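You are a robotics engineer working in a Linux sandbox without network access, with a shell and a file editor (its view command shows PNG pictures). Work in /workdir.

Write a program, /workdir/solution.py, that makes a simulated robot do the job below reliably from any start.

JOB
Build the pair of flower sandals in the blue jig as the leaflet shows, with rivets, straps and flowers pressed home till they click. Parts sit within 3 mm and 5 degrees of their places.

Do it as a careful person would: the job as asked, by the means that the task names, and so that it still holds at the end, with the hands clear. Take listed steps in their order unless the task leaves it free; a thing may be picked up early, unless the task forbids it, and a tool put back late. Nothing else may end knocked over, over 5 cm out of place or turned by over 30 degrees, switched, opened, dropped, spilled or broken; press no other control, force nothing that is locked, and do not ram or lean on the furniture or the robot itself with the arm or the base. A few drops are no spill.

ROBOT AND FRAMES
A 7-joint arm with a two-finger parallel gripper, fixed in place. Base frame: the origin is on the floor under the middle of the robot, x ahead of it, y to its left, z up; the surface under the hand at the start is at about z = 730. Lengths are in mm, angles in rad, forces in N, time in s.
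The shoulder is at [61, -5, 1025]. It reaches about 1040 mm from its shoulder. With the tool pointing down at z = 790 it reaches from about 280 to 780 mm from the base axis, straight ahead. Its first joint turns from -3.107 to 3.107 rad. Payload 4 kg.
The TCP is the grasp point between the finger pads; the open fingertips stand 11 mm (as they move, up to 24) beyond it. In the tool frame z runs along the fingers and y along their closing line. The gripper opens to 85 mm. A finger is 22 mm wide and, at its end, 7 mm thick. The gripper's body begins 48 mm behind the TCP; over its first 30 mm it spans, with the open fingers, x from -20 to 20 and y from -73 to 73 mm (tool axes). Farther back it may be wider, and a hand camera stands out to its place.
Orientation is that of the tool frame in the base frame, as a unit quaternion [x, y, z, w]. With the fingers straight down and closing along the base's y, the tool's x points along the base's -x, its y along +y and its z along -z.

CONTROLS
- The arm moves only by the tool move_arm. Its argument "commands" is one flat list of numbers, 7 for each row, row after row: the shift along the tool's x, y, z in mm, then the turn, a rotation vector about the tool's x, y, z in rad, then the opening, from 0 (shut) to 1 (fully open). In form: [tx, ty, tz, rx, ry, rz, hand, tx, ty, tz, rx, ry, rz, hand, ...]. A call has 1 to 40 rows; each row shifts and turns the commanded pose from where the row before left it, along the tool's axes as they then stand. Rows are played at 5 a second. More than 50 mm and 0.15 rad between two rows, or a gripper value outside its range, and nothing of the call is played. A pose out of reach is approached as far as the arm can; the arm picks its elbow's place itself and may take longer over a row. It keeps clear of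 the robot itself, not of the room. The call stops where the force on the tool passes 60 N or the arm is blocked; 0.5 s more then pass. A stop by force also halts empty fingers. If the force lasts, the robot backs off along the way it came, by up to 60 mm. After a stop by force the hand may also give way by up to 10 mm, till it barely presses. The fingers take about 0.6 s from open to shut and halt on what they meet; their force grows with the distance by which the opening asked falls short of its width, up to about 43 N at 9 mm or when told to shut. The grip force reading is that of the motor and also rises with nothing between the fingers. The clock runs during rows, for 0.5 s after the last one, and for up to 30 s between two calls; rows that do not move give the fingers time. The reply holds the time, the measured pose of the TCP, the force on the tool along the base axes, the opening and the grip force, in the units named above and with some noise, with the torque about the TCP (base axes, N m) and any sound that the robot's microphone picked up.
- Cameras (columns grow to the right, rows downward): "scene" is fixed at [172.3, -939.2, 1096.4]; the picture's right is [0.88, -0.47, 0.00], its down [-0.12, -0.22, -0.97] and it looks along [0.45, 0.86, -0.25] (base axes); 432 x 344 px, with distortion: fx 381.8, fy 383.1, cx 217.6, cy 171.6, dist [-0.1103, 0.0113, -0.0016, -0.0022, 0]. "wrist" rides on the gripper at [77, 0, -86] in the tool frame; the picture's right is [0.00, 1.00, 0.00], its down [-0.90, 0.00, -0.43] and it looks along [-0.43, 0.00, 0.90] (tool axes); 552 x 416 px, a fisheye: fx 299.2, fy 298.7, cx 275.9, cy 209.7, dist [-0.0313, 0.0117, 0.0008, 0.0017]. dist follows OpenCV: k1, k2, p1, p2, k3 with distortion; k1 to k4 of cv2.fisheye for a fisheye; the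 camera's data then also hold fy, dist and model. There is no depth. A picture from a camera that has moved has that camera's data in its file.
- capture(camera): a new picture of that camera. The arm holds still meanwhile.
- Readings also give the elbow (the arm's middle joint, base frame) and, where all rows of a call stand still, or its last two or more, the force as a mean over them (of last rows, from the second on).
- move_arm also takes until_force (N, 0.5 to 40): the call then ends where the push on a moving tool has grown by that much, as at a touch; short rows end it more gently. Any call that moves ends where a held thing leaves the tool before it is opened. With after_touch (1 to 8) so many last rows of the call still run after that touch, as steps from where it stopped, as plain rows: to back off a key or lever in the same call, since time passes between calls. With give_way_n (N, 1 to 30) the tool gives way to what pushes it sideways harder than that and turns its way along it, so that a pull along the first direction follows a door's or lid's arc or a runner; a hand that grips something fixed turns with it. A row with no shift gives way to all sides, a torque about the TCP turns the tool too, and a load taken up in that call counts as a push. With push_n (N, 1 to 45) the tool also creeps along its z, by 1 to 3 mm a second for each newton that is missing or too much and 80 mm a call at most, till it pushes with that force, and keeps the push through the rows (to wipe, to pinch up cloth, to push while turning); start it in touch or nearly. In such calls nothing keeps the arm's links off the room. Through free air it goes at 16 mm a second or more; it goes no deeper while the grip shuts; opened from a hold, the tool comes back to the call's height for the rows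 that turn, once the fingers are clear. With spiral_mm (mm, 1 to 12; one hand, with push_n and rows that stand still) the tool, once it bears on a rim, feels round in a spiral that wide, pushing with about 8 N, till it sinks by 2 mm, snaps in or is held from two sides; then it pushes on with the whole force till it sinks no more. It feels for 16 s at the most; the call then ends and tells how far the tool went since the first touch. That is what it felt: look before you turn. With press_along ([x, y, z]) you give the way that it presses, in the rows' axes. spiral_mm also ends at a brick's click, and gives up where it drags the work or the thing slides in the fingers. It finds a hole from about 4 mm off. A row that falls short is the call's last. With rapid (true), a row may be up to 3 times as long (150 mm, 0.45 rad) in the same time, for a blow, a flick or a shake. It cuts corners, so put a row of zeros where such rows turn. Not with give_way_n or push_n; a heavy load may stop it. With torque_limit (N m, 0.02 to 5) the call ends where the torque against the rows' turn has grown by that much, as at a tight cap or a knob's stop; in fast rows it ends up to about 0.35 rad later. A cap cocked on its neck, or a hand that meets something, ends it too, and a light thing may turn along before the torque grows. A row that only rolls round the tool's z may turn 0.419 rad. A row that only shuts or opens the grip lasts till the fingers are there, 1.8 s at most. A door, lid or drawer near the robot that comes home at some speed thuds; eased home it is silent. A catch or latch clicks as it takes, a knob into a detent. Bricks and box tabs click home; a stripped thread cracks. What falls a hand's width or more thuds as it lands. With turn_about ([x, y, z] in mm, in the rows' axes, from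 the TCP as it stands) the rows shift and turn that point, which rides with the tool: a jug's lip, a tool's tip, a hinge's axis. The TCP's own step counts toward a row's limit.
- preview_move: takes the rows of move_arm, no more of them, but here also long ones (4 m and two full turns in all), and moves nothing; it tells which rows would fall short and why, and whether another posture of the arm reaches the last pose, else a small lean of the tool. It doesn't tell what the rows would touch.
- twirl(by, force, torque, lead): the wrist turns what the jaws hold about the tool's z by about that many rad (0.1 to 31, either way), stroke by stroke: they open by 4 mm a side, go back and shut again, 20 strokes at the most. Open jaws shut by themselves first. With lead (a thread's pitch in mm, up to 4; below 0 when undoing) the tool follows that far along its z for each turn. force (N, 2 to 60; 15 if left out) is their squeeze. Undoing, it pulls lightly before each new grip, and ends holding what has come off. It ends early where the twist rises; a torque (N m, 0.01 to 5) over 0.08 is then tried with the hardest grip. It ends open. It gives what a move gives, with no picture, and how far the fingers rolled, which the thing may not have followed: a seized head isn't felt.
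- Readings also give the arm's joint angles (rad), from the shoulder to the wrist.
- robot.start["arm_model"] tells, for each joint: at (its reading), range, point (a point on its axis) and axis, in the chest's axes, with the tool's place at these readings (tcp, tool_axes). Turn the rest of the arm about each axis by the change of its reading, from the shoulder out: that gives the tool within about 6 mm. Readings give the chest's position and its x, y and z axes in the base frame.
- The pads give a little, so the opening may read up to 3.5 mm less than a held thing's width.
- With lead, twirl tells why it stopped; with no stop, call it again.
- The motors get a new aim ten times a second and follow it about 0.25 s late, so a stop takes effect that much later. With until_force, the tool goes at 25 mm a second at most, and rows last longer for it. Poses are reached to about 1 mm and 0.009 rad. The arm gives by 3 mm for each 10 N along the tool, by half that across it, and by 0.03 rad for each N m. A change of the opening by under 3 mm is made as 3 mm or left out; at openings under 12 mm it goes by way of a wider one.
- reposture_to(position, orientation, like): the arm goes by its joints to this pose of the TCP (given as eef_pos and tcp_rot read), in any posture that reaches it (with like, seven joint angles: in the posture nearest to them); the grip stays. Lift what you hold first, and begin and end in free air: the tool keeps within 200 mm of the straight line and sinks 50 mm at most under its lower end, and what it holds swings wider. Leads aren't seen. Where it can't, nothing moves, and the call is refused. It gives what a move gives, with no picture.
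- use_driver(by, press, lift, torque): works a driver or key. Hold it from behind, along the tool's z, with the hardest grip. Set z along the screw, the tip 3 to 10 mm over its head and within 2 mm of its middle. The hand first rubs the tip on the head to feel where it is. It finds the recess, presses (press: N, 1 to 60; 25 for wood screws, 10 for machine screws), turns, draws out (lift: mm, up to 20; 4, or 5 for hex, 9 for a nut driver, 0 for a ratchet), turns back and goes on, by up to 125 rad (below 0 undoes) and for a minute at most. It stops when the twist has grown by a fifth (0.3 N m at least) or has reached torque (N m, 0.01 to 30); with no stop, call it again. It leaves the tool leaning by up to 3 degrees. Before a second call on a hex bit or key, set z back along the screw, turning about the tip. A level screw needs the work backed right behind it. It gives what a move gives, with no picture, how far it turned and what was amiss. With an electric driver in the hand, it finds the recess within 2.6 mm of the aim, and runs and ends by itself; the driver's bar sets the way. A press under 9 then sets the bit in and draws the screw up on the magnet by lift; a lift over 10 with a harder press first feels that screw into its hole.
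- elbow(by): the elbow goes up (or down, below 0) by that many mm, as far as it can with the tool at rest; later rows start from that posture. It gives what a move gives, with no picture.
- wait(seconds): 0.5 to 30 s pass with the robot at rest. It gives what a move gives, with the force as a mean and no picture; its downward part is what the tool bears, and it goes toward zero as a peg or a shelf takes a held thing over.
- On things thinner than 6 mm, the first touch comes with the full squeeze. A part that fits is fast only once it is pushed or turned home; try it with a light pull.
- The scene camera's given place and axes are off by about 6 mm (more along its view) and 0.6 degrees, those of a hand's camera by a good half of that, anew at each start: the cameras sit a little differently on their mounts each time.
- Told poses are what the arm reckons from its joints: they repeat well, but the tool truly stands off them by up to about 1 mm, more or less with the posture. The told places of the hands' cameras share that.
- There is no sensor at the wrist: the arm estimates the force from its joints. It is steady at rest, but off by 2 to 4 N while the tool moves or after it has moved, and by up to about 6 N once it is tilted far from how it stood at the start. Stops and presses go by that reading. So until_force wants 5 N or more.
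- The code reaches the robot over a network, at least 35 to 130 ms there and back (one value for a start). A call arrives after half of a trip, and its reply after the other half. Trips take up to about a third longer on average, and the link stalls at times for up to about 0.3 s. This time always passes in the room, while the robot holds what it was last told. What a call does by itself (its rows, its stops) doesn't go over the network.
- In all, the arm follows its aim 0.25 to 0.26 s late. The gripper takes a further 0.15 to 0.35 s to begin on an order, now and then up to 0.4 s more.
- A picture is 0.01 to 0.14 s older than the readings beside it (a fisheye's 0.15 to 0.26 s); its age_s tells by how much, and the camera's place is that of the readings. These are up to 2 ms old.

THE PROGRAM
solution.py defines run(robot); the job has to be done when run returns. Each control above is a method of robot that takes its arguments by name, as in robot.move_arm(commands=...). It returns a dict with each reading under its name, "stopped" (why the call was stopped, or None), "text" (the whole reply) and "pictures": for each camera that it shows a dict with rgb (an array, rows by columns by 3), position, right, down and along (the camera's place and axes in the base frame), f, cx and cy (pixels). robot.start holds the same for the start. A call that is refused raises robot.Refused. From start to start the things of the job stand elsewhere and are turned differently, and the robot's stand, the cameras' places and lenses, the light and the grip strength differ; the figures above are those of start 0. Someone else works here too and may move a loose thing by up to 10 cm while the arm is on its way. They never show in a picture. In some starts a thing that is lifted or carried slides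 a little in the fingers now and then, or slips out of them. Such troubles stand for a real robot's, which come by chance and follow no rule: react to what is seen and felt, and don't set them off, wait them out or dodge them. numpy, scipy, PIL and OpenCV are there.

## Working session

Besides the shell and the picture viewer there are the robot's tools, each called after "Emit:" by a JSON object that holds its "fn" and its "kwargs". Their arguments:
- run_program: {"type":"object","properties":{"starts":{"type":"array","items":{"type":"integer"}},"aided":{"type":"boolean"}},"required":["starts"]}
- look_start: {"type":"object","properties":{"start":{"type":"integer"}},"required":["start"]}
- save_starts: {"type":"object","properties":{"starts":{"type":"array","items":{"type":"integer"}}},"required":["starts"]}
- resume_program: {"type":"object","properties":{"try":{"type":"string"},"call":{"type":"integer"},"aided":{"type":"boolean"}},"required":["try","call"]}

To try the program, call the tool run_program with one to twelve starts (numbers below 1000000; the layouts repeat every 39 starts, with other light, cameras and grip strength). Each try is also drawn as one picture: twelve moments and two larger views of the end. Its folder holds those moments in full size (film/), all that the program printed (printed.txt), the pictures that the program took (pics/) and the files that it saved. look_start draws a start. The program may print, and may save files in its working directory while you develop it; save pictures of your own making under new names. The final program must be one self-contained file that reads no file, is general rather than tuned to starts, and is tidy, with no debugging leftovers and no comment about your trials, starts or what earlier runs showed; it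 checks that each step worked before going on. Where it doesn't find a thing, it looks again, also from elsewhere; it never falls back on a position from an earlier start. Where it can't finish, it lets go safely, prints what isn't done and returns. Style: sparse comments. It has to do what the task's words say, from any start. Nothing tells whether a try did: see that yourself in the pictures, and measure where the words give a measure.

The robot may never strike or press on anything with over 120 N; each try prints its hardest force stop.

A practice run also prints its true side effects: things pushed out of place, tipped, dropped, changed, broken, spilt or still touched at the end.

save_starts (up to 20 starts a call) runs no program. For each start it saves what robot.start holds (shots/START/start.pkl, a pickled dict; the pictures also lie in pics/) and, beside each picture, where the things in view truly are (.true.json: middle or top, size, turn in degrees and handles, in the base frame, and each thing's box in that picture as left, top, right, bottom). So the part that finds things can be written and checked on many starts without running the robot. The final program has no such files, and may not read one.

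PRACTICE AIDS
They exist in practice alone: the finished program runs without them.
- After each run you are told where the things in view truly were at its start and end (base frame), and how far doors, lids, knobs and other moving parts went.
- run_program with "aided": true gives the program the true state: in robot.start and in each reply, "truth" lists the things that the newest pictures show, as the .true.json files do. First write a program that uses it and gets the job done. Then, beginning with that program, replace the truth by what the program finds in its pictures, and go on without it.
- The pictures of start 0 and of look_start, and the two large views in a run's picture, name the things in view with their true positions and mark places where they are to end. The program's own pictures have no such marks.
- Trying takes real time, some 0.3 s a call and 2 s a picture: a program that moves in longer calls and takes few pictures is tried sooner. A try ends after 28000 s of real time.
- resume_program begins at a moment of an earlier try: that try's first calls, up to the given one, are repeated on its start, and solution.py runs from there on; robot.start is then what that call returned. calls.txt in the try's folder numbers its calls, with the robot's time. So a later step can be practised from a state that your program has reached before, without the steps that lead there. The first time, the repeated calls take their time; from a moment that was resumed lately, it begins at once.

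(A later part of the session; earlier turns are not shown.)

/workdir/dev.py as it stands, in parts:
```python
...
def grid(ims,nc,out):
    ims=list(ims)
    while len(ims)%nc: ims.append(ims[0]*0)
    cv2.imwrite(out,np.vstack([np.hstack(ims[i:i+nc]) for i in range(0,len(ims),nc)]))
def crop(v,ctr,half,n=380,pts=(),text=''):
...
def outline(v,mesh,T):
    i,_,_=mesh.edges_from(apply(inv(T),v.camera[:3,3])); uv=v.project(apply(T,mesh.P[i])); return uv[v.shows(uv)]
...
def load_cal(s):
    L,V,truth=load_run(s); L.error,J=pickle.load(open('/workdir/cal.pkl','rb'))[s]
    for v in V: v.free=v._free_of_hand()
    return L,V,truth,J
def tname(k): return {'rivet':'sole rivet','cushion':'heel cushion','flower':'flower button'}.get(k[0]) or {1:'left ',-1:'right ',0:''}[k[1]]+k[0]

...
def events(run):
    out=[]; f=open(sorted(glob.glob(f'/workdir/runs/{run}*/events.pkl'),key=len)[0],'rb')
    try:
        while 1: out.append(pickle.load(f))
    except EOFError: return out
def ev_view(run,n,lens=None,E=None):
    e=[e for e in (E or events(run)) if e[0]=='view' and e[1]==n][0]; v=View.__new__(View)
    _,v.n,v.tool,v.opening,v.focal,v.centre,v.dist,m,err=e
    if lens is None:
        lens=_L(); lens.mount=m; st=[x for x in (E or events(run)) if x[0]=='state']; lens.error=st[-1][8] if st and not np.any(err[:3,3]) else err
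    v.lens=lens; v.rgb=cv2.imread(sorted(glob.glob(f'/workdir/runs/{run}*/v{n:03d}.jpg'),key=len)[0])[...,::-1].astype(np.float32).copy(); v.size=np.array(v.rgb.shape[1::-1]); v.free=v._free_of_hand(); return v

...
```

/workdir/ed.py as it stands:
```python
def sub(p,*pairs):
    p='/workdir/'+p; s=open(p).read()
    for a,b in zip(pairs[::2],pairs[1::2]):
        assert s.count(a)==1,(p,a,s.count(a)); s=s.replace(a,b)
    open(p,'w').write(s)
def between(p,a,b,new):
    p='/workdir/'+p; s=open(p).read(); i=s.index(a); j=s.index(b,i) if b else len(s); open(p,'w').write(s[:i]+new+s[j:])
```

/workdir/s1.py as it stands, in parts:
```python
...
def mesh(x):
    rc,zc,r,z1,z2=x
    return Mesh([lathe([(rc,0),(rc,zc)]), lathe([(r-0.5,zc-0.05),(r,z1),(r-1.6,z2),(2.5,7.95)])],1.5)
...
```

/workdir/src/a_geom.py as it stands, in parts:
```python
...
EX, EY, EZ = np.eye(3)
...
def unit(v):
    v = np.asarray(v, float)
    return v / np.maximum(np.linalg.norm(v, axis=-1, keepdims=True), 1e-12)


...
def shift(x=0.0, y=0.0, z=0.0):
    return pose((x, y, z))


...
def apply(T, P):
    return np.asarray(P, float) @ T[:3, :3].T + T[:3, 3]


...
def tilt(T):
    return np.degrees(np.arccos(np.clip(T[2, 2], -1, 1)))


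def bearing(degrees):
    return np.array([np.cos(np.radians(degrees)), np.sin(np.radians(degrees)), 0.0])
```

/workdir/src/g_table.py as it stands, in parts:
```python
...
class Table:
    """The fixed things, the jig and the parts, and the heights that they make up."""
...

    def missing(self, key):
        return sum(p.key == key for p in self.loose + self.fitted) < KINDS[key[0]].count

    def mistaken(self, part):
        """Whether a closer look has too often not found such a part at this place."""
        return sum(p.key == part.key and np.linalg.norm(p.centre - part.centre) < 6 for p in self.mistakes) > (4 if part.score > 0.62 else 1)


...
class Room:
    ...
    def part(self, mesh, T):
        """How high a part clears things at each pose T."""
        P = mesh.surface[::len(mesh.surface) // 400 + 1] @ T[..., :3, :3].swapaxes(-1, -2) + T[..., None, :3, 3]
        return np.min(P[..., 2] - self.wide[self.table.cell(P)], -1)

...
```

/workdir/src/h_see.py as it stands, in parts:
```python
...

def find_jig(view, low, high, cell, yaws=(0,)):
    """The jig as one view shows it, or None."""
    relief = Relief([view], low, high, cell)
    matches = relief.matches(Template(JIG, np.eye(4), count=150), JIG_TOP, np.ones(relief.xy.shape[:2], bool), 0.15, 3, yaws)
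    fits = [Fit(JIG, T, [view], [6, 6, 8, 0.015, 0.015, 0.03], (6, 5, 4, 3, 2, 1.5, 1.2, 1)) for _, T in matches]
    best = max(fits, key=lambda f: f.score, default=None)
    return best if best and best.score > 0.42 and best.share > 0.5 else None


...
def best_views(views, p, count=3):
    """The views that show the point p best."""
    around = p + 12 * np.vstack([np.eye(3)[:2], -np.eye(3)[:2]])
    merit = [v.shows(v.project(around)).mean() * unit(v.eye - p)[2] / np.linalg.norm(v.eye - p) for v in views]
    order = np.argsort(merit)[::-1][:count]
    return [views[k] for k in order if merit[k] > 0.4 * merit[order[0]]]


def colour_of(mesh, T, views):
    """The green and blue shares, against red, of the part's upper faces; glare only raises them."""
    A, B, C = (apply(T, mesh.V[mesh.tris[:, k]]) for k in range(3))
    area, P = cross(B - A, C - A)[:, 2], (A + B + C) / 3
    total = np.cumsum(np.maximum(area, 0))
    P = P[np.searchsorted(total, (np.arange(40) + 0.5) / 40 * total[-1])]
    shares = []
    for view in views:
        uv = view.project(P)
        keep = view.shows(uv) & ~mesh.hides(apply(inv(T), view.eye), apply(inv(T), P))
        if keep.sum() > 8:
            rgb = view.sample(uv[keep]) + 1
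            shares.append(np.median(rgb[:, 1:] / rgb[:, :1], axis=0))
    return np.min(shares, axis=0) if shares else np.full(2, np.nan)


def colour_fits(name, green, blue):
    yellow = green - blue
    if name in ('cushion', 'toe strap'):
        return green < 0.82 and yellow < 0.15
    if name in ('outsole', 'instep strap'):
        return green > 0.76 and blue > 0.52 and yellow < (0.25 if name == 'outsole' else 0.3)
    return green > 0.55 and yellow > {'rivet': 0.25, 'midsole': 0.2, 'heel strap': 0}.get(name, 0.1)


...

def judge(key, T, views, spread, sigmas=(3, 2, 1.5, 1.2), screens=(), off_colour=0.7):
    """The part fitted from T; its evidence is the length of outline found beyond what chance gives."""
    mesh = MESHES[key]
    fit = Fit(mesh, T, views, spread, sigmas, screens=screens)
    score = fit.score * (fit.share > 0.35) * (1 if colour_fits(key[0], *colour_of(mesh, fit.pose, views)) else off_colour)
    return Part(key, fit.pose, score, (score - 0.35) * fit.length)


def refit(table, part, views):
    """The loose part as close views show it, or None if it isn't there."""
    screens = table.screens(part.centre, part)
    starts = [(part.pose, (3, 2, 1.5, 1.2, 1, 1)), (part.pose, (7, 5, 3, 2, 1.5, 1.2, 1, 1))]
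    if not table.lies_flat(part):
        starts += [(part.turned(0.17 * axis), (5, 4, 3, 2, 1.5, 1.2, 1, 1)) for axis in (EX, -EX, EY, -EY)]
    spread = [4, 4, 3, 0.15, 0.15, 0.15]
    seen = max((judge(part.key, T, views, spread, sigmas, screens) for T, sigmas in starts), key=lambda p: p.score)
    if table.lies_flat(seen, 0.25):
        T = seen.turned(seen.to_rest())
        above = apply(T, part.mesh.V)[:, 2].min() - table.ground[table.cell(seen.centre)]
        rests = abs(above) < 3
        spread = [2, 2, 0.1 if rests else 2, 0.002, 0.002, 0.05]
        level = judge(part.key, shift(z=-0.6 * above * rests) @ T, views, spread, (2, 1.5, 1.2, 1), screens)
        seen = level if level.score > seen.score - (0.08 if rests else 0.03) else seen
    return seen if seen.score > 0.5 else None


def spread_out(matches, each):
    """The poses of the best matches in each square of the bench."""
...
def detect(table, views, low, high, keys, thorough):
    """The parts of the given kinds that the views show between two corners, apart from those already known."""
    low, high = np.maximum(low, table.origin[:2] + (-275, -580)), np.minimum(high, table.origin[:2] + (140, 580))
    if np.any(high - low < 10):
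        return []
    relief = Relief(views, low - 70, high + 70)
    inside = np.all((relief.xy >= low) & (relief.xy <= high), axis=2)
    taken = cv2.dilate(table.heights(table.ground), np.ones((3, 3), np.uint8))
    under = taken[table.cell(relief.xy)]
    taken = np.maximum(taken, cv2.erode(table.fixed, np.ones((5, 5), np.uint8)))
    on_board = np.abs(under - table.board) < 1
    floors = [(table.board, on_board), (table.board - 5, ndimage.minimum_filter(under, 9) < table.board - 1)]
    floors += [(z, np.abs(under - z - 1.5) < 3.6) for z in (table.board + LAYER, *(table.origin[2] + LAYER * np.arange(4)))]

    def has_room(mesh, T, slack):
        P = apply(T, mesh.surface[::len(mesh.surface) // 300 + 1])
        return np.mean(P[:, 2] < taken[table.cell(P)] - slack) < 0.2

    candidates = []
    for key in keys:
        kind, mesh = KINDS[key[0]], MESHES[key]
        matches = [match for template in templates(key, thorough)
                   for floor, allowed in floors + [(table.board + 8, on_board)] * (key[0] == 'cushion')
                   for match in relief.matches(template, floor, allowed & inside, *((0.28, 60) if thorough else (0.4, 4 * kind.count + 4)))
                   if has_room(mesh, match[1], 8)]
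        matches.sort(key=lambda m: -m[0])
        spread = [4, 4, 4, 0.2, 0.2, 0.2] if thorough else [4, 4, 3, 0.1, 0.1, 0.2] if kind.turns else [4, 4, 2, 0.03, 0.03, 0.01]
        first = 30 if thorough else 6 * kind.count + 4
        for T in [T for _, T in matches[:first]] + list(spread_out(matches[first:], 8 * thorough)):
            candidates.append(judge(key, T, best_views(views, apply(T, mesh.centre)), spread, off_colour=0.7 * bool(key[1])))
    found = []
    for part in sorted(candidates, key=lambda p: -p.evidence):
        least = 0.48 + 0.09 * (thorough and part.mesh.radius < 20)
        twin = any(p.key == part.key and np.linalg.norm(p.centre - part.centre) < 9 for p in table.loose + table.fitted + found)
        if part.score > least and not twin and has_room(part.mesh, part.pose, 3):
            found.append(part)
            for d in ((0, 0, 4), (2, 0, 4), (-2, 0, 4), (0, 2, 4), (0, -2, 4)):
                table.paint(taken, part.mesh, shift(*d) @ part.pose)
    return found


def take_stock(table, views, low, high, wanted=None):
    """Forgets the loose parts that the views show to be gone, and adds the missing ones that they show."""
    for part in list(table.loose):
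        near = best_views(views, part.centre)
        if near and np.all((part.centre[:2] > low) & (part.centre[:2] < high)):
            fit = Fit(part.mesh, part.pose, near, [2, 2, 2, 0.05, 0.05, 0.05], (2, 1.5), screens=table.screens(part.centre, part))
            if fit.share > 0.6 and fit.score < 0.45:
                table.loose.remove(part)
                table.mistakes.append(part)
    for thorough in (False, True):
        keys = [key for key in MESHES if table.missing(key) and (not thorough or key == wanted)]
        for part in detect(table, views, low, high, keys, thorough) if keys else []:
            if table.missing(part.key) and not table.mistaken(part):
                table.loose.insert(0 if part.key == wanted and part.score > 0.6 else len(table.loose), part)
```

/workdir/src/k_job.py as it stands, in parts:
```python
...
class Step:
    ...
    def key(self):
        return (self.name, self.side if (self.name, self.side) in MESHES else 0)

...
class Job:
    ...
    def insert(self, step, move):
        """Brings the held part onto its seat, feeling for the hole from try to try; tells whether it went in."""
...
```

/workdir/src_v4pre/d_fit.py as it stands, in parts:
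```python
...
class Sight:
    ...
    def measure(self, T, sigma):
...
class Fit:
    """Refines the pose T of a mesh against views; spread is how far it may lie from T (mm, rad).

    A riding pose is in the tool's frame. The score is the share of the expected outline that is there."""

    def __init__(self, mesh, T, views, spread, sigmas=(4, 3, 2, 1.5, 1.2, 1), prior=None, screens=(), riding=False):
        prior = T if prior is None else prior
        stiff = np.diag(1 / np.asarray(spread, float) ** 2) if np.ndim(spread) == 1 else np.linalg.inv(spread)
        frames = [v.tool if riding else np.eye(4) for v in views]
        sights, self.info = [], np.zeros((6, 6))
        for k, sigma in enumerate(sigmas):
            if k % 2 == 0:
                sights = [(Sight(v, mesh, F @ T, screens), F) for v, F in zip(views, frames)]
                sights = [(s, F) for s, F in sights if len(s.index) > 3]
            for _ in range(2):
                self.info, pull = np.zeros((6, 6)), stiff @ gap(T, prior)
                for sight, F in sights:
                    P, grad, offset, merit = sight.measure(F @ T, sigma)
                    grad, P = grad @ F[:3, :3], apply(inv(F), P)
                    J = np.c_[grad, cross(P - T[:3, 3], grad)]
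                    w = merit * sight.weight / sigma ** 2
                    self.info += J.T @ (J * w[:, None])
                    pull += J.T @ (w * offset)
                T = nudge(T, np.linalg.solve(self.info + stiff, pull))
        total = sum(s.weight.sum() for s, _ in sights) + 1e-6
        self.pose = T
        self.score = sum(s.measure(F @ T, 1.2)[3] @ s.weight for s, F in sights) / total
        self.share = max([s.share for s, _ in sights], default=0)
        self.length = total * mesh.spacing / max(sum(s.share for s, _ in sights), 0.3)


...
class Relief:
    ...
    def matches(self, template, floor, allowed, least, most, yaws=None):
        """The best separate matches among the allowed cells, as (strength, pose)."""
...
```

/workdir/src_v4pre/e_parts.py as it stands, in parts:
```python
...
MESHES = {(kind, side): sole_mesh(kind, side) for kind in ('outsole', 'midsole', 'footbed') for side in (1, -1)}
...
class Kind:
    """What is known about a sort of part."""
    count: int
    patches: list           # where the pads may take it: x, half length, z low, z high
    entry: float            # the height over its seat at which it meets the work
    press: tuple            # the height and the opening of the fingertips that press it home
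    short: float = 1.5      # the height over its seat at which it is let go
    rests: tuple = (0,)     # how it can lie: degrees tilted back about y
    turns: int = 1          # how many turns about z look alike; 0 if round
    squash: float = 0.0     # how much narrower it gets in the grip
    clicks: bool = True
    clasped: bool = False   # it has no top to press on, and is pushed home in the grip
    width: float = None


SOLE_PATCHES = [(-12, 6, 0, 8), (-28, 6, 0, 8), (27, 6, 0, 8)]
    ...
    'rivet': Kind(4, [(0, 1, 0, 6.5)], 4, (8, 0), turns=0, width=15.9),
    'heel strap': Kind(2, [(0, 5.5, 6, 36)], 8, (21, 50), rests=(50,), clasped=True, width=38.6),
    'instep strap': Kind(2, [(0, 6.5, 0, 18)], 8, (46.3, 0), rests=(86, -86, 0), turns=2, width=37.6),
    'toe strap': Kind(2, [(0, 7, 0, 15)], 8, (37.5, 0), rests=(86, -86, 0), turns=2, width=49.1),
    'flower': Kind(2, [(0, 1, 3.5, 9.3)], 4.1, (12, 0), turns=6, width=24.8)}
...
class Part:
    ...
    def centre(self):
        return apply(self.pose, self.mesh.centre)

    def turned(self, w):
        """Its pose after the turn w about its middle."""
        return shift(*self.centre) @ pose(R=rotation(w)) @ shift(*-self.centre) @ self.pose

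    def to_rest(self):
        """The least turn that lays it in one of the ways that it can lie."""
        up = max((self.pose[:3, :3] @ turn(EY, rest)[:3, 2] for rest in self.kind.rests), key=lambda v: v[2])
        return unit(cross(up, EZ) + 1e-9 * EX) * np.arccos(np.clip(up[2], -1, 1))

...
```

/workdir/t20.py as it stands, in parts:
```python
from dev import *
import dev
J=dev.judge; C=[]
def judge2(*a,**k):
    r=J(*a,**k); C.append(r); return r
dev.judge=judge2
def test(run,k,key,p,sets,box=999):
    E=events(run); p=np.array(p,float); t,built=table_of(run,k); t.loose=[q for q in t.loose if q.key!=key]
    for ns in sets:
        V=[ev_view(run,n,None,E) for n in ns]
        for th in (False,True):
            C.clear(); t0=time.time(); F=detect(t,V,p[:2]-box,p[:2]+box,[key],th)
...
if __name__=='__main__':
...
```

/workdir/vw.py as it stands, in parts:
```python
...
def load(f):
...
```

View /tmp/m.png

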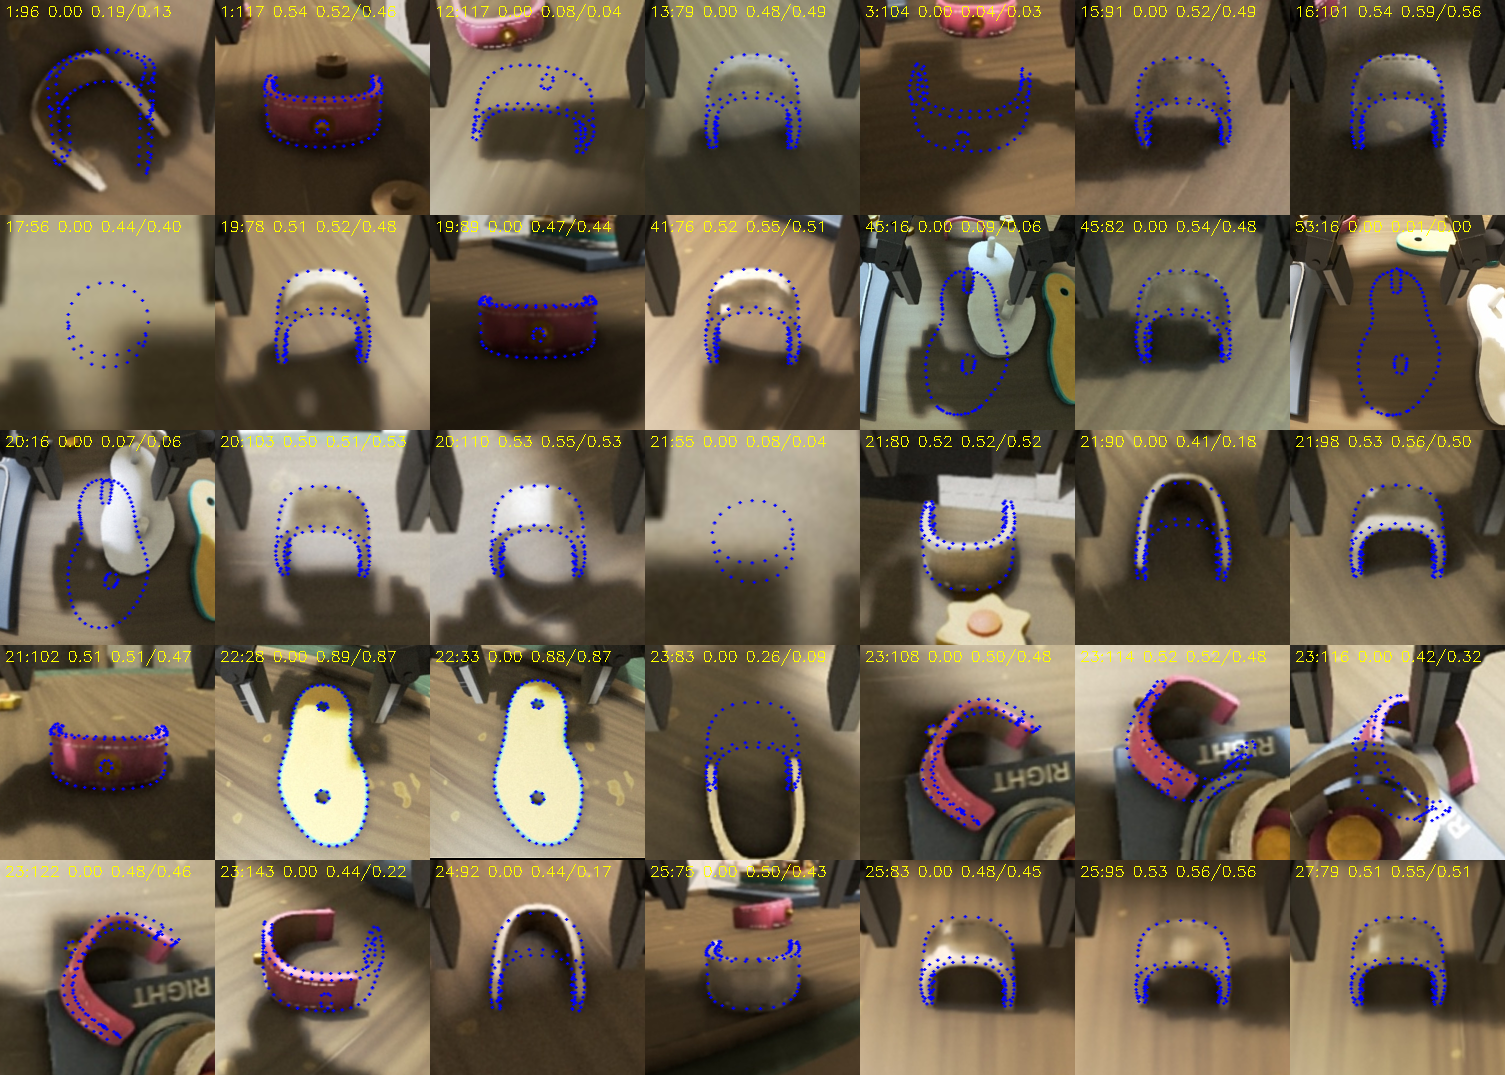

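```bash
cd /workdir && cat > /tmp/e3.py <<'EOF'
import sys; sys.path.insert(0,'/workdir')
from ed import *
sub('src/d_fit.py','''    A riding pose is in the tool's frame. The score is the share of the expected outline that is there."""''',
'''    A riding pose is in the tool's frame. The score is the share of the expected outline that is there;
    weakest is that share among the edges of the direction for which it is least."""''',
'''        total = sum(s.weight.sum() for s, _ in sights) + 1e-6
        self.pose = T
        self.score = sum(s.measure(F @ T, 1.2)[3] @ s.weight for s, F in sights) / total
        self.share = max([s.share for s, _ in sights], default=0)
        self.length = total * mesh.spacing / max(sum(s.share for s, _ in sights), 0.3)
''','''        there, total = np.zeros(13), np.full(13, 1e-6)
        for sight, F in sights:
            _, grad, _, merit = sight.measure(F @ T, 1.2)
            weights = sight.weight[:, None] * np.c_[np.ones(len(grad)), (unit(grad) @ self.DIRECTIONS.T) ** 4]
            there, total = there + merit @ weights, total + weights.sum(0)
        self.pose = T
        self.score, self.weakest = there[0] / total[0], np.min(there / total)
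        self.share = max([s.share for s, _ in sights], default=0)
        self.length = total[0] * mesh.spacing / max(sum(s.share for s, _ in sights), 0.3)
''',
'''for which it is least."""

''','''for which it is least."""
    DIRECTIONS = np.array([bearing(a) for a in range(0, 180, 15)])

''')
sub('src/h_see.py','''    score = fit.score * (fit.share > 0.35) * (1 if colour_fits(key[0], *colour_of(mesh, fit.pose, views)) else off_colour)
''','''    score = min(fit.score, fit.weakest + 0.11) * (fit.share > 0.35)
    if not colour_fits(key[0], *colour_of(mesh, fit.pose, views)):
        score *= off_colour
''',
'''    return seen if seen.score > 0.5 else None
''','''    last = Fit(part.mesh, seen.pose, views[-1:], spread, (1,), screens=screens)
    return seen if seen.score > part.kind.least_score and (last.score > 0.25 or last.share < 0.35) else None
''',
'''        least = 0.48 + 0.09 * (thorough and part.mesh.radius < 20)
''','''        least = max(part.kind.least_score, 0.46) + 0.07 * (thorough and part.mesh.radius < 20)
''',
'''            candidates.append(judge(key, T, best_views(views, apply(T, mesh.centre)), spread, off_colour=0.7 * bool(key[1])))
''','''            near = best_views(views, apply(T, mesh.centre))
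            if len(near) > thorough:
                candidates.append(judge(key, T, near, spread, off_colour=0.7 * bool(key[1])))
''',
'''fit.share > 0.6 and fit.score < 0.45:''','''fit.share > 0.6 and fit.weakest < part.kind.least_score - 0.12:''')
sub('src/e_parts.py','''    width: float = None
''','''    width: float = None
    least_score: float = 0.5
''',"clasped=True, width=38.6)","clasped=True, width=38.6, least_score=0.46)","width=37.6)","width=37.6, least_score=0.43)","width=49.1)","width=49.1, least_score=0.43)")
EOF
python3 /tmp/e3.py; (python3 t8.py 0 2 3 4 5 6 7 8 > /tmp/a.txt 2>&1 &) ; python3 t8.py 9 10 11 12 13 14 15 16; sleep 5; cat /tmp/a.txt; python3 t20.py
```

```text
9 10.0s ["weak ('heel strap', 0) 0.57 [-121. -366.    3.] 3"]
10 9.8s ["weak ('heel strap', 0) 0.59 [  56. -446.   -8.] 67"]
11 9.1s []
12 39.6s ["thorough ('instep strap', 0)"]
13 9.0s []
14 48.0s ["thorough ('heel strap', 0)", "WRONG ('footbed', -1) 4 right footbed 11"]
15 9.4s []
16 38.0s ["thorough ('instep strap', 0)"]
0 9.5s ["WRONG ('footbed', 1) 3 left footbed 12", "weak ('rivet', 0) 0.55 [-185. -129.  -11.] 1"]
2 10.1s ["WRONG ('flower', 0) 53 flower button 59"]
3 13.1s ["thorough ('outsole', 1)"]
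4 9.8s ["weak ('heel strap', 0) 0.61 [  92. -455.   -9.] 58"]
5 8.4s []
6 8.9s []
7 8.3s []
8 8.8s []
030_start26 range(7, 15) False 5s 16 found [(array([ 489., -251.,  747.]), 87, np.float64(0.68))] near []
030_start26 range(7, 15) True 21s 453 found [(array([ 489., -251.,  747.]), 87, np.float64(0.68)), (array([303., 196., 743.]), 70, np.float64(0.53)), (array([ 402., -330.,  759.]), 139, np.float64(0.48)), (array([679., 448., 765.]), 35, np.float64(0.55))] near [np.float64(0.53), np.float64(0.37), np.float64(0.36), np.float64(0.28), np.float64(0.26), np.float64(0.24), np.float64(0.24)]
030_start26 range(151, 159) False 4s 16 found [] near []
030_start26 range(151, 159) True 16s 296 found [] near []
030_start26 range(159, 167) False 5s 16 found [] near []
030_start26 range(159, 167) True 19s 310 found [(array([305., 196., 743.]), 61, np.float64(0.58)), (array([694., 425., 762.]), 34, np.float64(0.51)), (array([ 695., -417.,  761.]), 17, np.float64(0.47))] near [np.float64(0.58), np.float64(0.41), np.float64(0.31), np.float64(0.26)]
```

```bash
cd /workdir && cat > t24.py <<'EOF'
from dev import *
import dev
J0=dev.judge; C=[]
def judge2(key,T,views,*a,**k):
    r=J0(key,T,views,*a,**k); f=Fit(r.mesh,r.pose,views,a[0],(1.2,)); C.append((r,f,views)); return r
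dev.judge=judge2
ims=[]
for s,key in ((3,('outsole',1)),(0,('rivet',0)),(12,('instep strap',0)),(16,('instep strap',0))):
    L,V,truth,J=load_cal(s); c=J[:3,3]; tb=Table(J); C.clear()
    F=detect(tb,V[5:],c[:2]-2000,c[:2]+2000,[key],False)
    for t in truth:
        if t['name']==tname(key):
            near=sorted([x for x in C if np.linalg.norm(x[0].centre[:2]-t['centre'][:2])<15],key=lambda x:-x[1].score)
            print(s,key,np.array(t['centre'])-c,t['tilt'],[('%.2f %.2f/%.2f'%(r.score,f.score,f.weakest),len(v),colour_of(r.mesh,r.pose,v)) for r,f,v in near[:2]])
            if not near or near[0][0].score<.6:
                p=np.array(t['centre'],float)
                for v in best_views(V[5:],p)[:2]: ims.append(crop(v,p,MESHES[key].radius+15,300,[(outline(v,MESHES[key],near[0][0].pose),(255,0,0))] if near else []))
grid(ims,4,'/tmp/m.png')
EOF
python3 t24.py
```

```text
3 ('outsole', 1) [ 15.07 169.6    1.93] 0 [('0.71 0.76/0.60', 3, array([0.9, 0.7], dtype=float32))]
0 ('rivet', 0) [-139.84  -93.65  -10.07] 0 [('0.74 0.75/0.72', 3, array([0.69, 0.2 ], dtype=float32))]
0 ('rivet', 0) [-143.84  -56.65  -10.07] 0 [('0.72 0.73/0.67', 3, array([0.69, 0.21], dtype=float32))]
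0 ('rivet', 0) [-178.84  117.35  -10.07] 0 [('0.66 0.67/0.61', 3, array([0.69, 0.22], dtype=float32))]
0 ('rivet', 0) [-183.84 -127.65  -10.07] 0 [('0.55 0.61/0.50', 3, array([0.85, 0.41], dtype=float32))]
12 ('instep strap', 0) [-244.53    9.34   -6.06] 88 [('0.71 0.78/0.60', 3, array([0.99, 0.95], dtype=float32))]
16 ('instep strap', 0) [-257.22  274.15   -7.07] 109 []
16 ('instep strap', 0) [ -97.22 -229.85   -6.07] 87 [('0.70 0.73/0.59', 3, array([0.92, 0.73], dtype=float32))]
```

View /tmp/m.png

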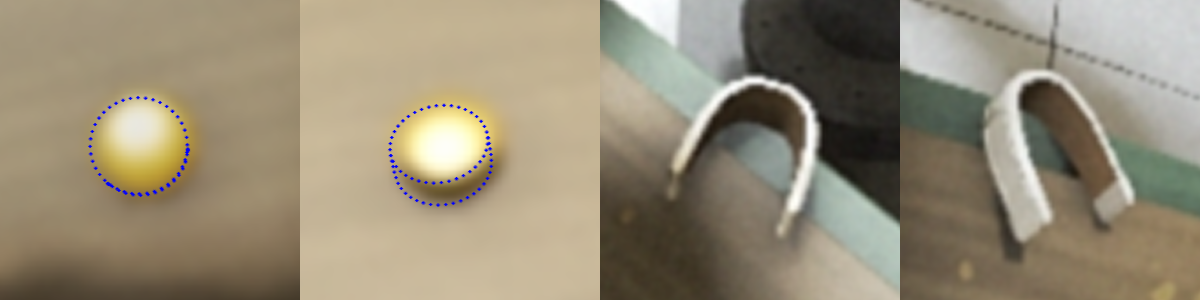

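```bash
cd /workdir && sed -n 1,75p src/b_mesh.py && cat > t25.py <<'EOF'
from dev import *
import collections
def all_runs():
    for d in sorted(glob.glob('runs/0[23][056]_start*')):
        if d[5:8] in ('025','026','030'):
            E=[]; f=open(d+'/events.pkl','rb')
            try:
                while 1: E.append(pickle.load(f))
            except EOFError: pass
            yield d[5:],E
if __name__=='__main__':
  R=collections.defaultdict(list)
  for run,E in all_runs():
    VV={}
    for e in E:
        if e[0]=='fit' and e[1]=='stock' and e[2][1] and min(e[4])<15:
            V=[VV.get(n) or VV.setdefault(n,ev_view(run,n,None,E)) for n in e[4]]; r={}
            for k in ('outsole','midsole','footbed'):
                m=MESHES[k,e[2][1]]; f=Fit(m,e[3],V,[4,4,3,.1,.1,.2],(3,2,1.5,1.2)); c=colour_of(m,f.pose,V)
                r[k]=((f.score-.35)*f.length,f.score,colour_fits(k,*c),c)
            me=e[2][0]
            for k in r:
                if k!=me: R[me,k].append((r[k][0]/r[me][0],r[me][1],r[k][1],r[k][2],run[9:],*r[me][3]))
  for k in sorted(R): print(k,len(R[k]),'colour passes',sum(r[3] for r in R[k]),' | '.join('%.2f (%.2f %.2f) %d s%s c%.2f,%.2f'%r for r in sorted(R[k])[::-1][:4]))
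  for me in ('outsole','midsole','footbed'):
    c=np.array([r[5:] for k in R if k[0]==me for r in R[k]]); print(me,'g',np.percentile(c[:,0],[0,5,50,95,100]),'b',np.percentile(c[:,1],[0,5,50,95,100]),'y',np.percentile(c[:,0]-c[:,1],[0,5,50,95,100]))
EOF
python3 t25.py
```

```text
# ---------------------------------------------------------------- meshes

class Mesh:
    """Triangles, with points along the edges that can show in a picture; tint is what sets its colour apart."""

    def __init__(self, solids, spacing=2.0, marks=(), tint=None, only_marks=False):
        self.tint = tint
        verts, tris, edges, count = [], [], [], 0
        for rings, caps in solids:
            rings = np.asarray(rings, float)
            n, m = rings.shape[:2]
            index = count + np.arange(n * m).reshape(n, m)
            verts += [rings.reshape(-1, 3), rings[[0, -1]].mean(1)]
            count += n * m + 2
            faces = [(index[i, j], index[i, (j + 1) % m], index[i + 1, (j + 1) % m], index[i + 1, j])
                     for i in range(n - 1) for j in range(m)]
            if caps:
                faces += [(index[0, (j + 1) % m], index[0, j], count - 2) for j in range(m)]
                faces += [(index[-1, j], index[-1, (j + 1) % m], count - 1) for j in range(m)]
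            V = np.vstack(verts)
            sides = {}
            for f in faces:
                normal = unit(cross(V[f[2]] - V[f[0]], V[f[-1]] - V[f[1]]) if len(f) == 4
                              else cross(V[f[1]] - V[f[0]], V[f[2]] - V[f[0]]))
                tris += [(f[0], f[k], f[k + 1]) for k in range(1, len(f) - 1)]
                for a, b in zip(f, f[1:] + f[:1]):
                    sides.setdefault((min(a, b), max(a, b)), []).append((a, b, normal))
            edges += [(*s[0], s[1][2]) for s in sides.values() if len(s) == 2 and s[0][2] @ s[1][2] < 0.9999]
        edges = [] if only_marks else edges
        for loop in marks:
            loop = np.asarray(loop, float)
            verts.append(loop)
            for j in range(len(loop)):
                a, b = (j + 1) % len(loop), j
                edges.append((count + a, count + b, EZ, unit(cross(loop[b] - loop[a], -EZ))))
            count += len(loop)
        self.V, self.tris, self.spacing = np.vstack(verts), np.array(tris), spacing
        a, b, n1, n2 = (np.array(c) for c in zip(*edges))
        length = np.linalg.norm(self.V[b] - self.V[a], axis=1)
        reps = np.maximum(1, np.round(length / spacing)).astype(int)
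        pick = np.repeat(np.arange(len(a)), reps)
        self.a, self.b, self.n1, self.n2 = a[pick], b[pick], n1[pick], n2[pick]
        self.along = np.concatenate([(np.arange(r) + 0.5) / r for r in reps])[:, None]
        self.weight = np.minimum(1, (length / reps)[pick] / spacing)
        self.sharp = np.sum(self.n1 * self.n2, 1) < 0.5
        self.P = self.V[self.a] * (1 - self.along) + self.V[self.b] * self.along
        self.tangent = unit(self.V[self.b] - self.V[self.a])
        self.centre = (self.V.min(0) + self.V.max(0)) / 2
        self.radius = np.linalg.norm(self.V - self.centre, axis=1).max()

    def surface(self):
        """Points spread over the faces, about one to the square millimetre."""
        A, B, C = (self.V[self.tris[:, k]] for k in range(3))
        total = np.cumsum(np.linalg.norm(cross(B - A, C - A), axis=1) / 2)
        n = np.arange(int(total[-1]))
        face = np.searchsorted(total, n)
        u, v = np.sqrt(n * 0.7548777 % 1)[:, None], (n * 0.5698403 % 1)[:, None]
        return np.vstack([A[face] * (1 - u) + u * (B[face] * v + C[face] * (1 - v)), self.P])

    def narrowed(self, share):
        mesh, scale = copy.copy(self), np.array([1, share, 1])
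        mesh.V, mesh.P, mesh.tangent = self.V * scale, self.P * scale, unit(self.tangent * scale)
        mesh.n1, mesh.n2 = unit(self.n1 / scale), unit(self.n2 / scale)
        return mesh

    def hides(self, eye, P, slack=0.6):
        """Which of the points lie behind the mesh as seen from eye, all in its own frame."""
        A, B, C = (self.V[self.tris[:, k]] - eye for k in range(3))
        N = cross(B - A, C - A)
        depth = np.sum(N * A, 1)
        front = depth < 0
        A, B, C, N, depth = A[front], B[front], C[front], N[front], depth[front]
        D = P - eye
        D = (D * (1 - slack / np.linalg.norm(D, axis=1, keepdims=True))).T
('footbed', 'midsole') 50 colour passes 48 0.71 (0.72 0.73) 1 s53 c0.89,0.63 | 0.70 (0.68 0.68) 1 s18 c0.90,0.66 | 0.70 (0.76 0.76) 1 s22 c0.90,0.66 | 0.69 (0.83 0.83) 1 s53 c0.70,0.35
('footbed', 'outsole') 50 colour passes 8 0.65 (0.72 0.67) 0 s53 c0.89,0.63 | 0.64 (0.83 0.76) 0 s53 c0.70,0.35 | 0.63 (0.68 0.63) 1 s18 c0.90,0.66 | 0.63 (0.76 0.70) 0 s22 c0.90,0.66
('midsole', 'footbed') 50 colour passes 50 0.73 (0.90 0.63) 1 s23 c0.97,0.55 | 0.73 (0.90 0.63) 1 s12 c0.82,0.34 | 0.73 (0.87 0.61) 1 s45 c1.08,0.70 | 0.73 (0.87 0.61) 1 s16 c0.89,0.38
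('midsole', 'outsole') 50 colour passes 0 0.93 (0.85 0.78) 0 s28 c0.90,0.40 | 0.92 (0.87 0.80) 0 s45 c1.08,0.70 | 0.92 (0.85 0.78) 0 s24 c0.90,0.45 | 0.91 (0.79 0.73) 0 s17 c0.80,0.30
('outsole', 'footbed') 50 colour passes 18 0.71 (0.81 0.59) 0 s28 c0.98,0.97 | 0.71 (0.81 0.59) 0 s12 c1.00,0.96 | 0.70 (0.80 0.58) 0 s11 c1.00,0.99 | 0.70 (0.81 0.59) 0 s11 c0.99,0.97
('outsole', 'midsole') 50 colour passes 1 1.02 (0.65 0.68) 0 s20 c1.00,1.03 | 1.00 (0.70 0.72) 0 s19 c1.00,0.98 | 1.00 (0.75 0.79) 0 s22 c0.99,0.89 | 1.00 (0.73 0.75) 0 s8 c0.89,0.79
outsole g [0.88 0.89 0.98 1.04 1.12] b [0.65 0.72 0.94 1.05 1.07] y [-0.02 -0.    0.05  0.19  0.23]
midsole g [0.72 0.75 0.89 0.98 1.08] b [0.27 0.29 0.41 0.64 0.7 ] y [0.27 0.37 0.46 0.51 0.55]
footbed g [0.69 0.71 0.83 0.95 1.06] b [0.35 0.37 0.51 0.73 0.81] y [0.18 0.2  0.32 0.37 0.38]
```

```bash
cd /workdir && cat > /tmp/e4.py <<'EOF'
import sys; sys.path.insert(0,'/workdir')
from ed import *
between('src/h_see.py','def judge(','def refit(','''def judge(key, T, views, spread, sigmas=(3, 2, 1.5, 1.2), screens=(), off_colour=0.7):
    """The part fitted from T; its evidence is the length of outline found beyond what chance gives, weighed by colour."""
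    mesh = MESHES[key]
    fit = Fit(mesh, T, views, spread, sigmas, screens=screens)
    green, blue = colour_of(mesh, fit.pose, views)
    trust = (fit.share > 0.35) * (1 if colour_fits(key[0], green, blue) else off_colour)
    tone = {'outsole': 1.1 - green + blue, 'midsole': 0.55 + green - blue}.get(key[0], 1)
    return Part(key, fit.pose, trust * min(fit.score, fit.weakest + 0.11), (trust * fit.score - 0.35) * fit.length * tone)


''')
sub('src/h_see.py',"if shares else np.full(2, np.nan)","if shares else np.array([0.0, -1.0])",
"yellow < (0.25 if name == 'outsole' else 0.3)","yellow < 0.3",
'''        if part.score > least and not twin and has_room(part.mesh, part.pose, 3):
''','''        if (part.score > least and not twin and table.missing(part.key, found) and not table.mistaken(part)
                and has_room(part.mesh, part.pose, 3)):
''',
'''            if table.missing(part.key) and not table.mistaken(part):
                table.loose.insert(0 if''','''            table.loose.insert(0 if''',
'"""The parts of the given kinds that the views show between two corners, apart from those already known."""','"""The missing parts of the given kinds that the views show between two corners."""')
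sub('src/g_table.py','''    def missing(self, key):
        return sum(p.key == key for p in self.loose + self.fitted)''','''    def missing(self, key, found=()):
        return sum(p.key == key for p in (*self.loose, *self.fitted, *found))''')
EOF
python3 /tmp/e4.py; grep -n "def colour_fits" -A9 src/h_see.py
```

```text
60:def colour_fits(name, green, blue):
61-    yellow = green - blue
62-    if name in ('cushion', 'toe strap'):
63-        return green < 0.82 and yellow < 0.15
64-    if name in ('outsole', 'instep strap'):
65-        return green > 0.76 and blue > 0.52 and yellow < 0.3
66-    return green > 0.55 and yellow > {'rivet': 0.25, 'midsole': 0.2, 'heel strap': 0}.get(name, 0.1)
67-
68-
69-@functools.cache
```

```bash
cd /workdir && python3 - <<'EOF'
from ed import *
sub('src/h_see.py','''    return np.min(shares, axis=0) if shares else np.array([0.0, -1.0])''','''    return np.min(shares, axis=0) if shares else NO_COLOUR''',
'''def find_jig(''','''NO_COLOUR = (0, -1)


def find_jig(''')
EOF
cat > t26.py <<'EOF'
from dev import *
from t25 import all_runs
for i,(run,E) in enumerate(all_runs()):
    if i%2!=int(sys.argv[1]): continue
    S=[e for e in E if e[0]=='state'][0]; tb=Table(shift(*S[2])); tb.jig=S[3]; c=tb.origin
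    n0=min(min(e[4]) for e in E if e[0]=='fit' and e[1]=='stock'); n0=7
    V=[ev_view(run,n,None,E) for n in range(n0,n0+8)]; t=time.time()
    take_stock(tb,V,c[:2]-999,c[:2]+999); out=[]
    for k in MESHES:
        if tb.missing(k): out.append(f'thorough {k}'); take_stock(tb,V,c[:2]-999,c[:2]+999,k)
    for p in tb.loose:
        if not any(k==p.key and np.linalg.norm(Part(k,T).centre-p.centre)<4 for k,T in S[4]): out.append(f'NEW {p.key} {p.score:.2f} {p.centre.round()} {tilt(p.pose):.0f}')
        elif p.score<.58: out.append(f'weak {p.key} {p.score:.2f}')
    out+=[f'MISSING {k}' for k in MESHES if tb.missing(k)]
    print(run,'%.0fs'%(time.time()-t),out,flush=True)
EOF
(python3 t26.py 0 > /tmp/a.txt 2>&1 &) ; python3 t26.py 1; sleep 20; cat /tmp/a.txt
```

```text
025_start10 9s []
025_start12 13s ["thorough ('instep strap', 0)"]
025_start3 9s []
025_start9 9s ["weak ('heel strap', 0) 0.58"]
026_start16 38s ["thorough ('instep strap', 0)", "NEW ('instep strap', 0) 0.74 [413. 279. 745.] 107"]
026_start18 8s ["NEW ('instep strap', 0) 0.62 [605. 325. 761.] 1"]
026_start41 8s []
026_start53 64s ["thorough ('heel strap', 0)", "thorough ('instep strap', 0)", "NEW ('heel strap', 0) 0.73 [ 524. -448.  742.] 63"]
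030_start21 7s []
030_start23 7s []
030_start25 7s []
030_start27 7s []
025_start1 44s ["thorough ('heel strap', 0)", "NEW ('heel strap', 0) 0.66 [ 584. -401.  744.] 70"]
025_start11 9s []
025_start13 9s []
025_start8 8s []
026_start15 8s []
026_start17 31s ["thorough ('instep strap', 0)", "NEW ('instep strap', 0) 0.47 [413.  74. 763.] 60"]
026_start19 7s []
026_start45 8s []
030_start20 61s ["thorough ('heel strap', 0)", "thorough ('instep strap', 0)", "weak ('heel strap', 0) 0.55", "weak ('instep strap', 0) 0.54"]
```

```bash
cd /workdir && cat /tmp/a.txt | tail -4; for r in 026_start18 026_start17 030_start20; do grep -m1 "stock v7" runs/$r/log.txt | tr '"' '\n' | grep -E "strap|missing"; grep -E "instep" runs/$r/log.txt | grep -E "refit|stock v[0-9][0-9]" | cut -c1-200; echo; done
```

```text
026_start17 31s ["thorough ('instep strap', 0)", "NEW ('instep strap', 0) 0.47 [413.  74. 763.] 60"]
026_start19 7s []
026_start45 8s []
030_start20 61s ["thorough ('heel strap', 0)", "thorough ('instep strap', 0)", "weak ('heel strap', 0) 0.55", "weak ('instep strap', 0) 0.54"]
('heel strap', 0) [ 768. -414.  740.] t54 0.83
('heel strap', 0) [538. 358. 747.] t50 0.76
('toe strap', 0) [598. -93. 748.] t86 0.74
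('toe strap', 0) [542. 179. 747.] t86 0.76
('instep strap', 0) [ 551. -187.  746.] t86 0.70
] missing [('instep strap', 0)]
 393 c335 stock v59 ('rivet', 0) gone [] new [] missing [('instep strap', 0)]
 428 c364 stock v66 ('rivet', 0) gone [] new ["('rivet', 0) [832. -96. 743.] t1 0.84"] missing [('instep strap', 0)]
 437 c373 stock v69 ('rivet', 0) gone [] new [] missing [('instep strap', 0)]
 469 c397 stock v74 ('rivet', 0) gone [] new ["('rivet', 0) [833. -98. 743.] t1 0.84"] missing [('instep strap', 0)]
 478 c406 stock v77 ('rivet', 0) gone [] new [] missing [('instep strap', 0)]
 511 c430 stock v82 ('rivet', 0) gone [] new ["('rivet', 0) [833. -98. 742.] t1 0.84", "('instep strap', 0) [727. -15. 801.] t5 0.50"] missing []

('heel strap', 0) [ 571. -236.  747.] t51 0.69
('heel strap', 0) [500. 503. 746.] t49 0.69
('instep strap', 0) [460. 407. 746.] t87 0.66
('toe strap', 0) [496.  37. 747.] t85 0.64
('toe strap', 0) [518. 357. 747.] t86 0.63
] missing [('instep strap', 0)]
 371 c311 stock v57 ('rivet', 0) gone [] new ["('rivet', 0) [551. 162. 743.] t1 0.84", "('instep strap', 0) [402.  78. 744.] t79 0.50"] missing []
 575 c482   refit v81 ('instep strap', 0) 0.60 [473.9 387.8 745.6] y-54.3 t86.0 moved [ 0.7 -0.5  1.2] [ 0.4  0.6 -0.8] TRUE [-1.6  0.4 -0.2] yaw 0 tilt 87/86
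 598 c499   refit v84 ('instep strap', 0) 0.56 [591.  -30.8 739.5] y-150.6 t0.1 moved [0.4 0.1 0.6] [-0.1  0.1 -0.5] TRUE [-1.   0.7 -0.6] yaw -0 tilt 0/0
 638 c533   refit v88 ('instep strap', 0) 0.58 [386.5  70.7 733.7] y-179.7 t63.1 moved [ 5.2  0.9 -5.4] [ -3.6 -17.9  -5.9] 
 646 c539   refit v90 ('instep strap', 0) 0.62 [387.1  72.  733.9] y179.6 t62.7 moved [0.6 1.3 0.1] [-0.3 -0.5 -0.1] 

('instep strap', 0) [595. 353. 747.] t86 0.65
('heel strap', 0) [528. 395. 747.] t50 0.61
('toe strap', 0) [537. 277. 748.] t83 0.63
('heel strap', 0) [ 744. -347.  742.] t57 0.59
('toe strap', 0) [640. -77. 748.] t84 0.61
('instep strap', 0) [ 469. -147.  744.] t78 0.52
] missing []
 700 c547   refit v100 ('instep strap', 0) 0.67 [607.3 372.3 746.5] y59.8 t86.0 moved [ 0.1 -0.8  1.4] [-0.5 -0.6  0.7] 
 721 c564   refit v103 ('instep strap', 0) 0.50 [541.7 -34.4 739.7] y-1.3 t0.1 moved [ 0.8 -0.   0.3] [ 0.   0.1 -1.4] 
 760 c595   refit v107 ('instep strap', 0) 0.60 [ 468.9 -126.1  740.9] y138.8 t77.2 moved [-0.  -1.4  2.1] [-0.9 -0.4 -1.4] 
 781 c612   refit v110 ('instep strap', 0) 0.53 [ 655.  -189.6  739.7] y150.0 t0.1 moved [-0.3 -0.   0.4] [ 0.1  0.1 -0.4] 
```

```bash
cd /workdir && python3 - <<'EOF'
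from ed import *
sub('src/h_see.py','''        for T in [T for _, T in matches[:first]] + list(spread_out(matches[first:], 8 * thorough)):
            near = best_views(views, apply(T, mesh.centre))
            if len(near) > thorough:
                candidates.append(judge(key, T, near, spread, off_colour=0.7 * bool(key[1])))
''','''        starts = [T for _, T in matches[:first]] + list(spread_out(matches[first:], 8 * thorough))
        parts = [judged(key, T, spread) for T in starts]
        for count in (8, 4, 2) * thorough:
            parts.sort(key=lambda p: -p.score)
            parts[:count] = [max([p] + [judged(key, T, spread) for T in p.nearby()], key=lambda p: p.score) for p in parts[:count]]
        candidates += parts
''','''    candidates = []
''','''    def judged(key, T, spread):
        near = best_views(views, apply(T, MESHES[key].centre))
        part = judge(key, T, near, spread, off_colour=0.7 * bool(key[1])) if len(near) > thorough else None
        return part if part and has_room(part.mesh, part.pose, 3) else Part(key, T)

    candidates = []
''',
'''        starts += [(part.turned(0.17 * axis), (5, 4, 3, 2, 1.5, 1.2, 1, 1)) for axis in (EX, -EX, EY, -EY)]
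''','''        starts += [(T, (5, 4, 3, 2, 1.5, 1.2, 1, 1)) for T in part.nearby()]
''')
sub('src/e_parts.py','''    def to_rest(self):''','''    def nearby(self):
        return [self.turned(0.2 * axis) for axis in (EX, -EX, EY, -EY, EZ, -EZ)] + [shift(z=z) @ self.pose for z in (-7, 7)]

    def to_rest(self):''')
EOF
cat > t27.py <<'EOF'
from t20 import *
if sys.argv[1]=='a':
    test('030_start26',-1,('instep strap',0),(304,197,742),(range(151,159),range(159,167)))
    test('030_start23',-4,('toe strap',0),(527,-17,753),(range(96,99),range(106,109),range(109,112),range(112,115),range(117,120),range(123,126)),130)
else:
    test('026_start17',0,('instep strap',0),(402,78,744),(range(7,15),))
    test('030_start28',0,('instep strap',0),(465,269,747),(range(7,15),))
    test('030_start20',0,('instep strap',0),(469,-147,744),(range(7,15),))
EOF
(python3 t27.py a > /tmp/a.txt 2>&1 &) ; python3 t27.py b | sed 's/np.float64//g;s/array//g'; sleep 30; cat /tmp/a.txt| sed 's/np.float64//g;s/array//g'
```

```text
026_start17 range(7, 15) False 4s 16 found [(([460., 407., 746.]), 87, (0.67))] near [(0.3)]
026_start17 range(7, 15) True 38s 592 found [(([460., 407., 746.]), 87, (0.67)), (([414.,  73., 768.]), 57, (0.54))] near [(0.5), (0.5), (0.5), (0.48), (0.48), (0.48), (0.48), (0.47)]
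030_start28 range(7, 15) False 8s 16 found [(([637., -77., 747.]), 88, (0.74))] near []
030_start28 range(7, 15) True 49s 640 found [(([637., -77., 747.]), 89, (0.74)), (([465., 269., 747.]), 111, (0.73))] near [(0.73), (0.73), (0.73), (0.72), (0.72), (0.72), (0.72), (0.71)]
030_start20 range(7, 15) False 5s 16 found [(([595., 353., 747.]), 86, (0.6))] near []
030_start20 range(7, 15) True 44s 604 found [(([595., 353., 747.]), 86, (0.6)), (([ 469., -147.,  744.]), 76, (0.54))] near [(0.54), (0.54), (0.54), (0.54), (0.54), (0.54), (0.54), (0.54)]
030_start26 range(151, 159) False 5s 16 found [] near []
030_start26 range(151, 159) True 31s 401 found [] near []
030_start26 range(159, 167) False 10s 16 found [] near []
030_start26 range(159, 167) True 38s 422 found [(([303., 196., 741.]), 62, (0.61))] near [(0.61), (0.61), (0.61), (0.61), (0.61), (0.61), (0.61), (0.61)]
030_start23 range(96, 99) False 2s 16 found [(([473., -82., 747.]), 86, (0.74))] near [(0.52), (0.5)]
030_start030_start26 134s ["thorough ('heel strap', 0)", "thorough ('instep strap', 0)", "NEW ('heel strap', 0) 0.66 [680. 458. 746.] 70", "NEW ('instep strap', 0) 0.53 [303. 196. 743.] 70"]
, (0.71), (0.71), (0.71)]
030_start23 range(106, 109) False 1s 15 found [(([537., -15., 760.]), 78, (0.47))] near [(0.47), (0.47)]
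030_start23 range(106, 109) True 15s 201 found [(([528., -17., 757.]), 93, (0.73))] near [(0.73), (0.72), (0.72), (0.72), (0.72), (0.72), (0.72), (0.71)]
030_start23 range(109, 112) False 1s 13 found [(([525., -17., 748.]), 94, (0.51))] near [(0.51), (0.5)]
030_start23 range(109, 112) True 18s 204 found [(([527., -17., 756.]), 93, (0.73))] near [(0.73), (0.73), (0.73), (0.73), (0.73), (0.73), (0.73), (0.73)]
030_start23 range(112, 115) False 1s 16 found [(([539., -13., 761.]), 77, (0.49))] near [(0.49), (0.45)]
030_start23 range(112, 115) True 14s 194 found [(([527., -17., 756.]), 92, (0.72))] near [(0.72), (0.72), (0.72), (0.72), (0.72), (0.71), (0.71), (0.71)]
030_start23 range(117, 120) False 1s 16 found [(([526., -17., 753.]), 89, (0.55))] near [(0.55), (0.5), (0.0)]
030_start23 range(117, 120) True 10s 199 found [(([528., -17., 756.]), 93, (0.73))] near [(0.73), (0.73), (0.73), (0.73), (0.73), (0.73), (0.73), (0.73)]
030_start23 range(123, 126) False 1s 11 found [(([526., -17., 752.]), 93, (0.55))] near [(0.55), (0.5)]
030_start23 range(123, 126) True 10s 210 found [(([528., -17., 756.]), 93, (0.73))] near [(0.73), (0.73), (0.73), (0.73), (0.73), (0.73), (0.73), (0.73)]
```

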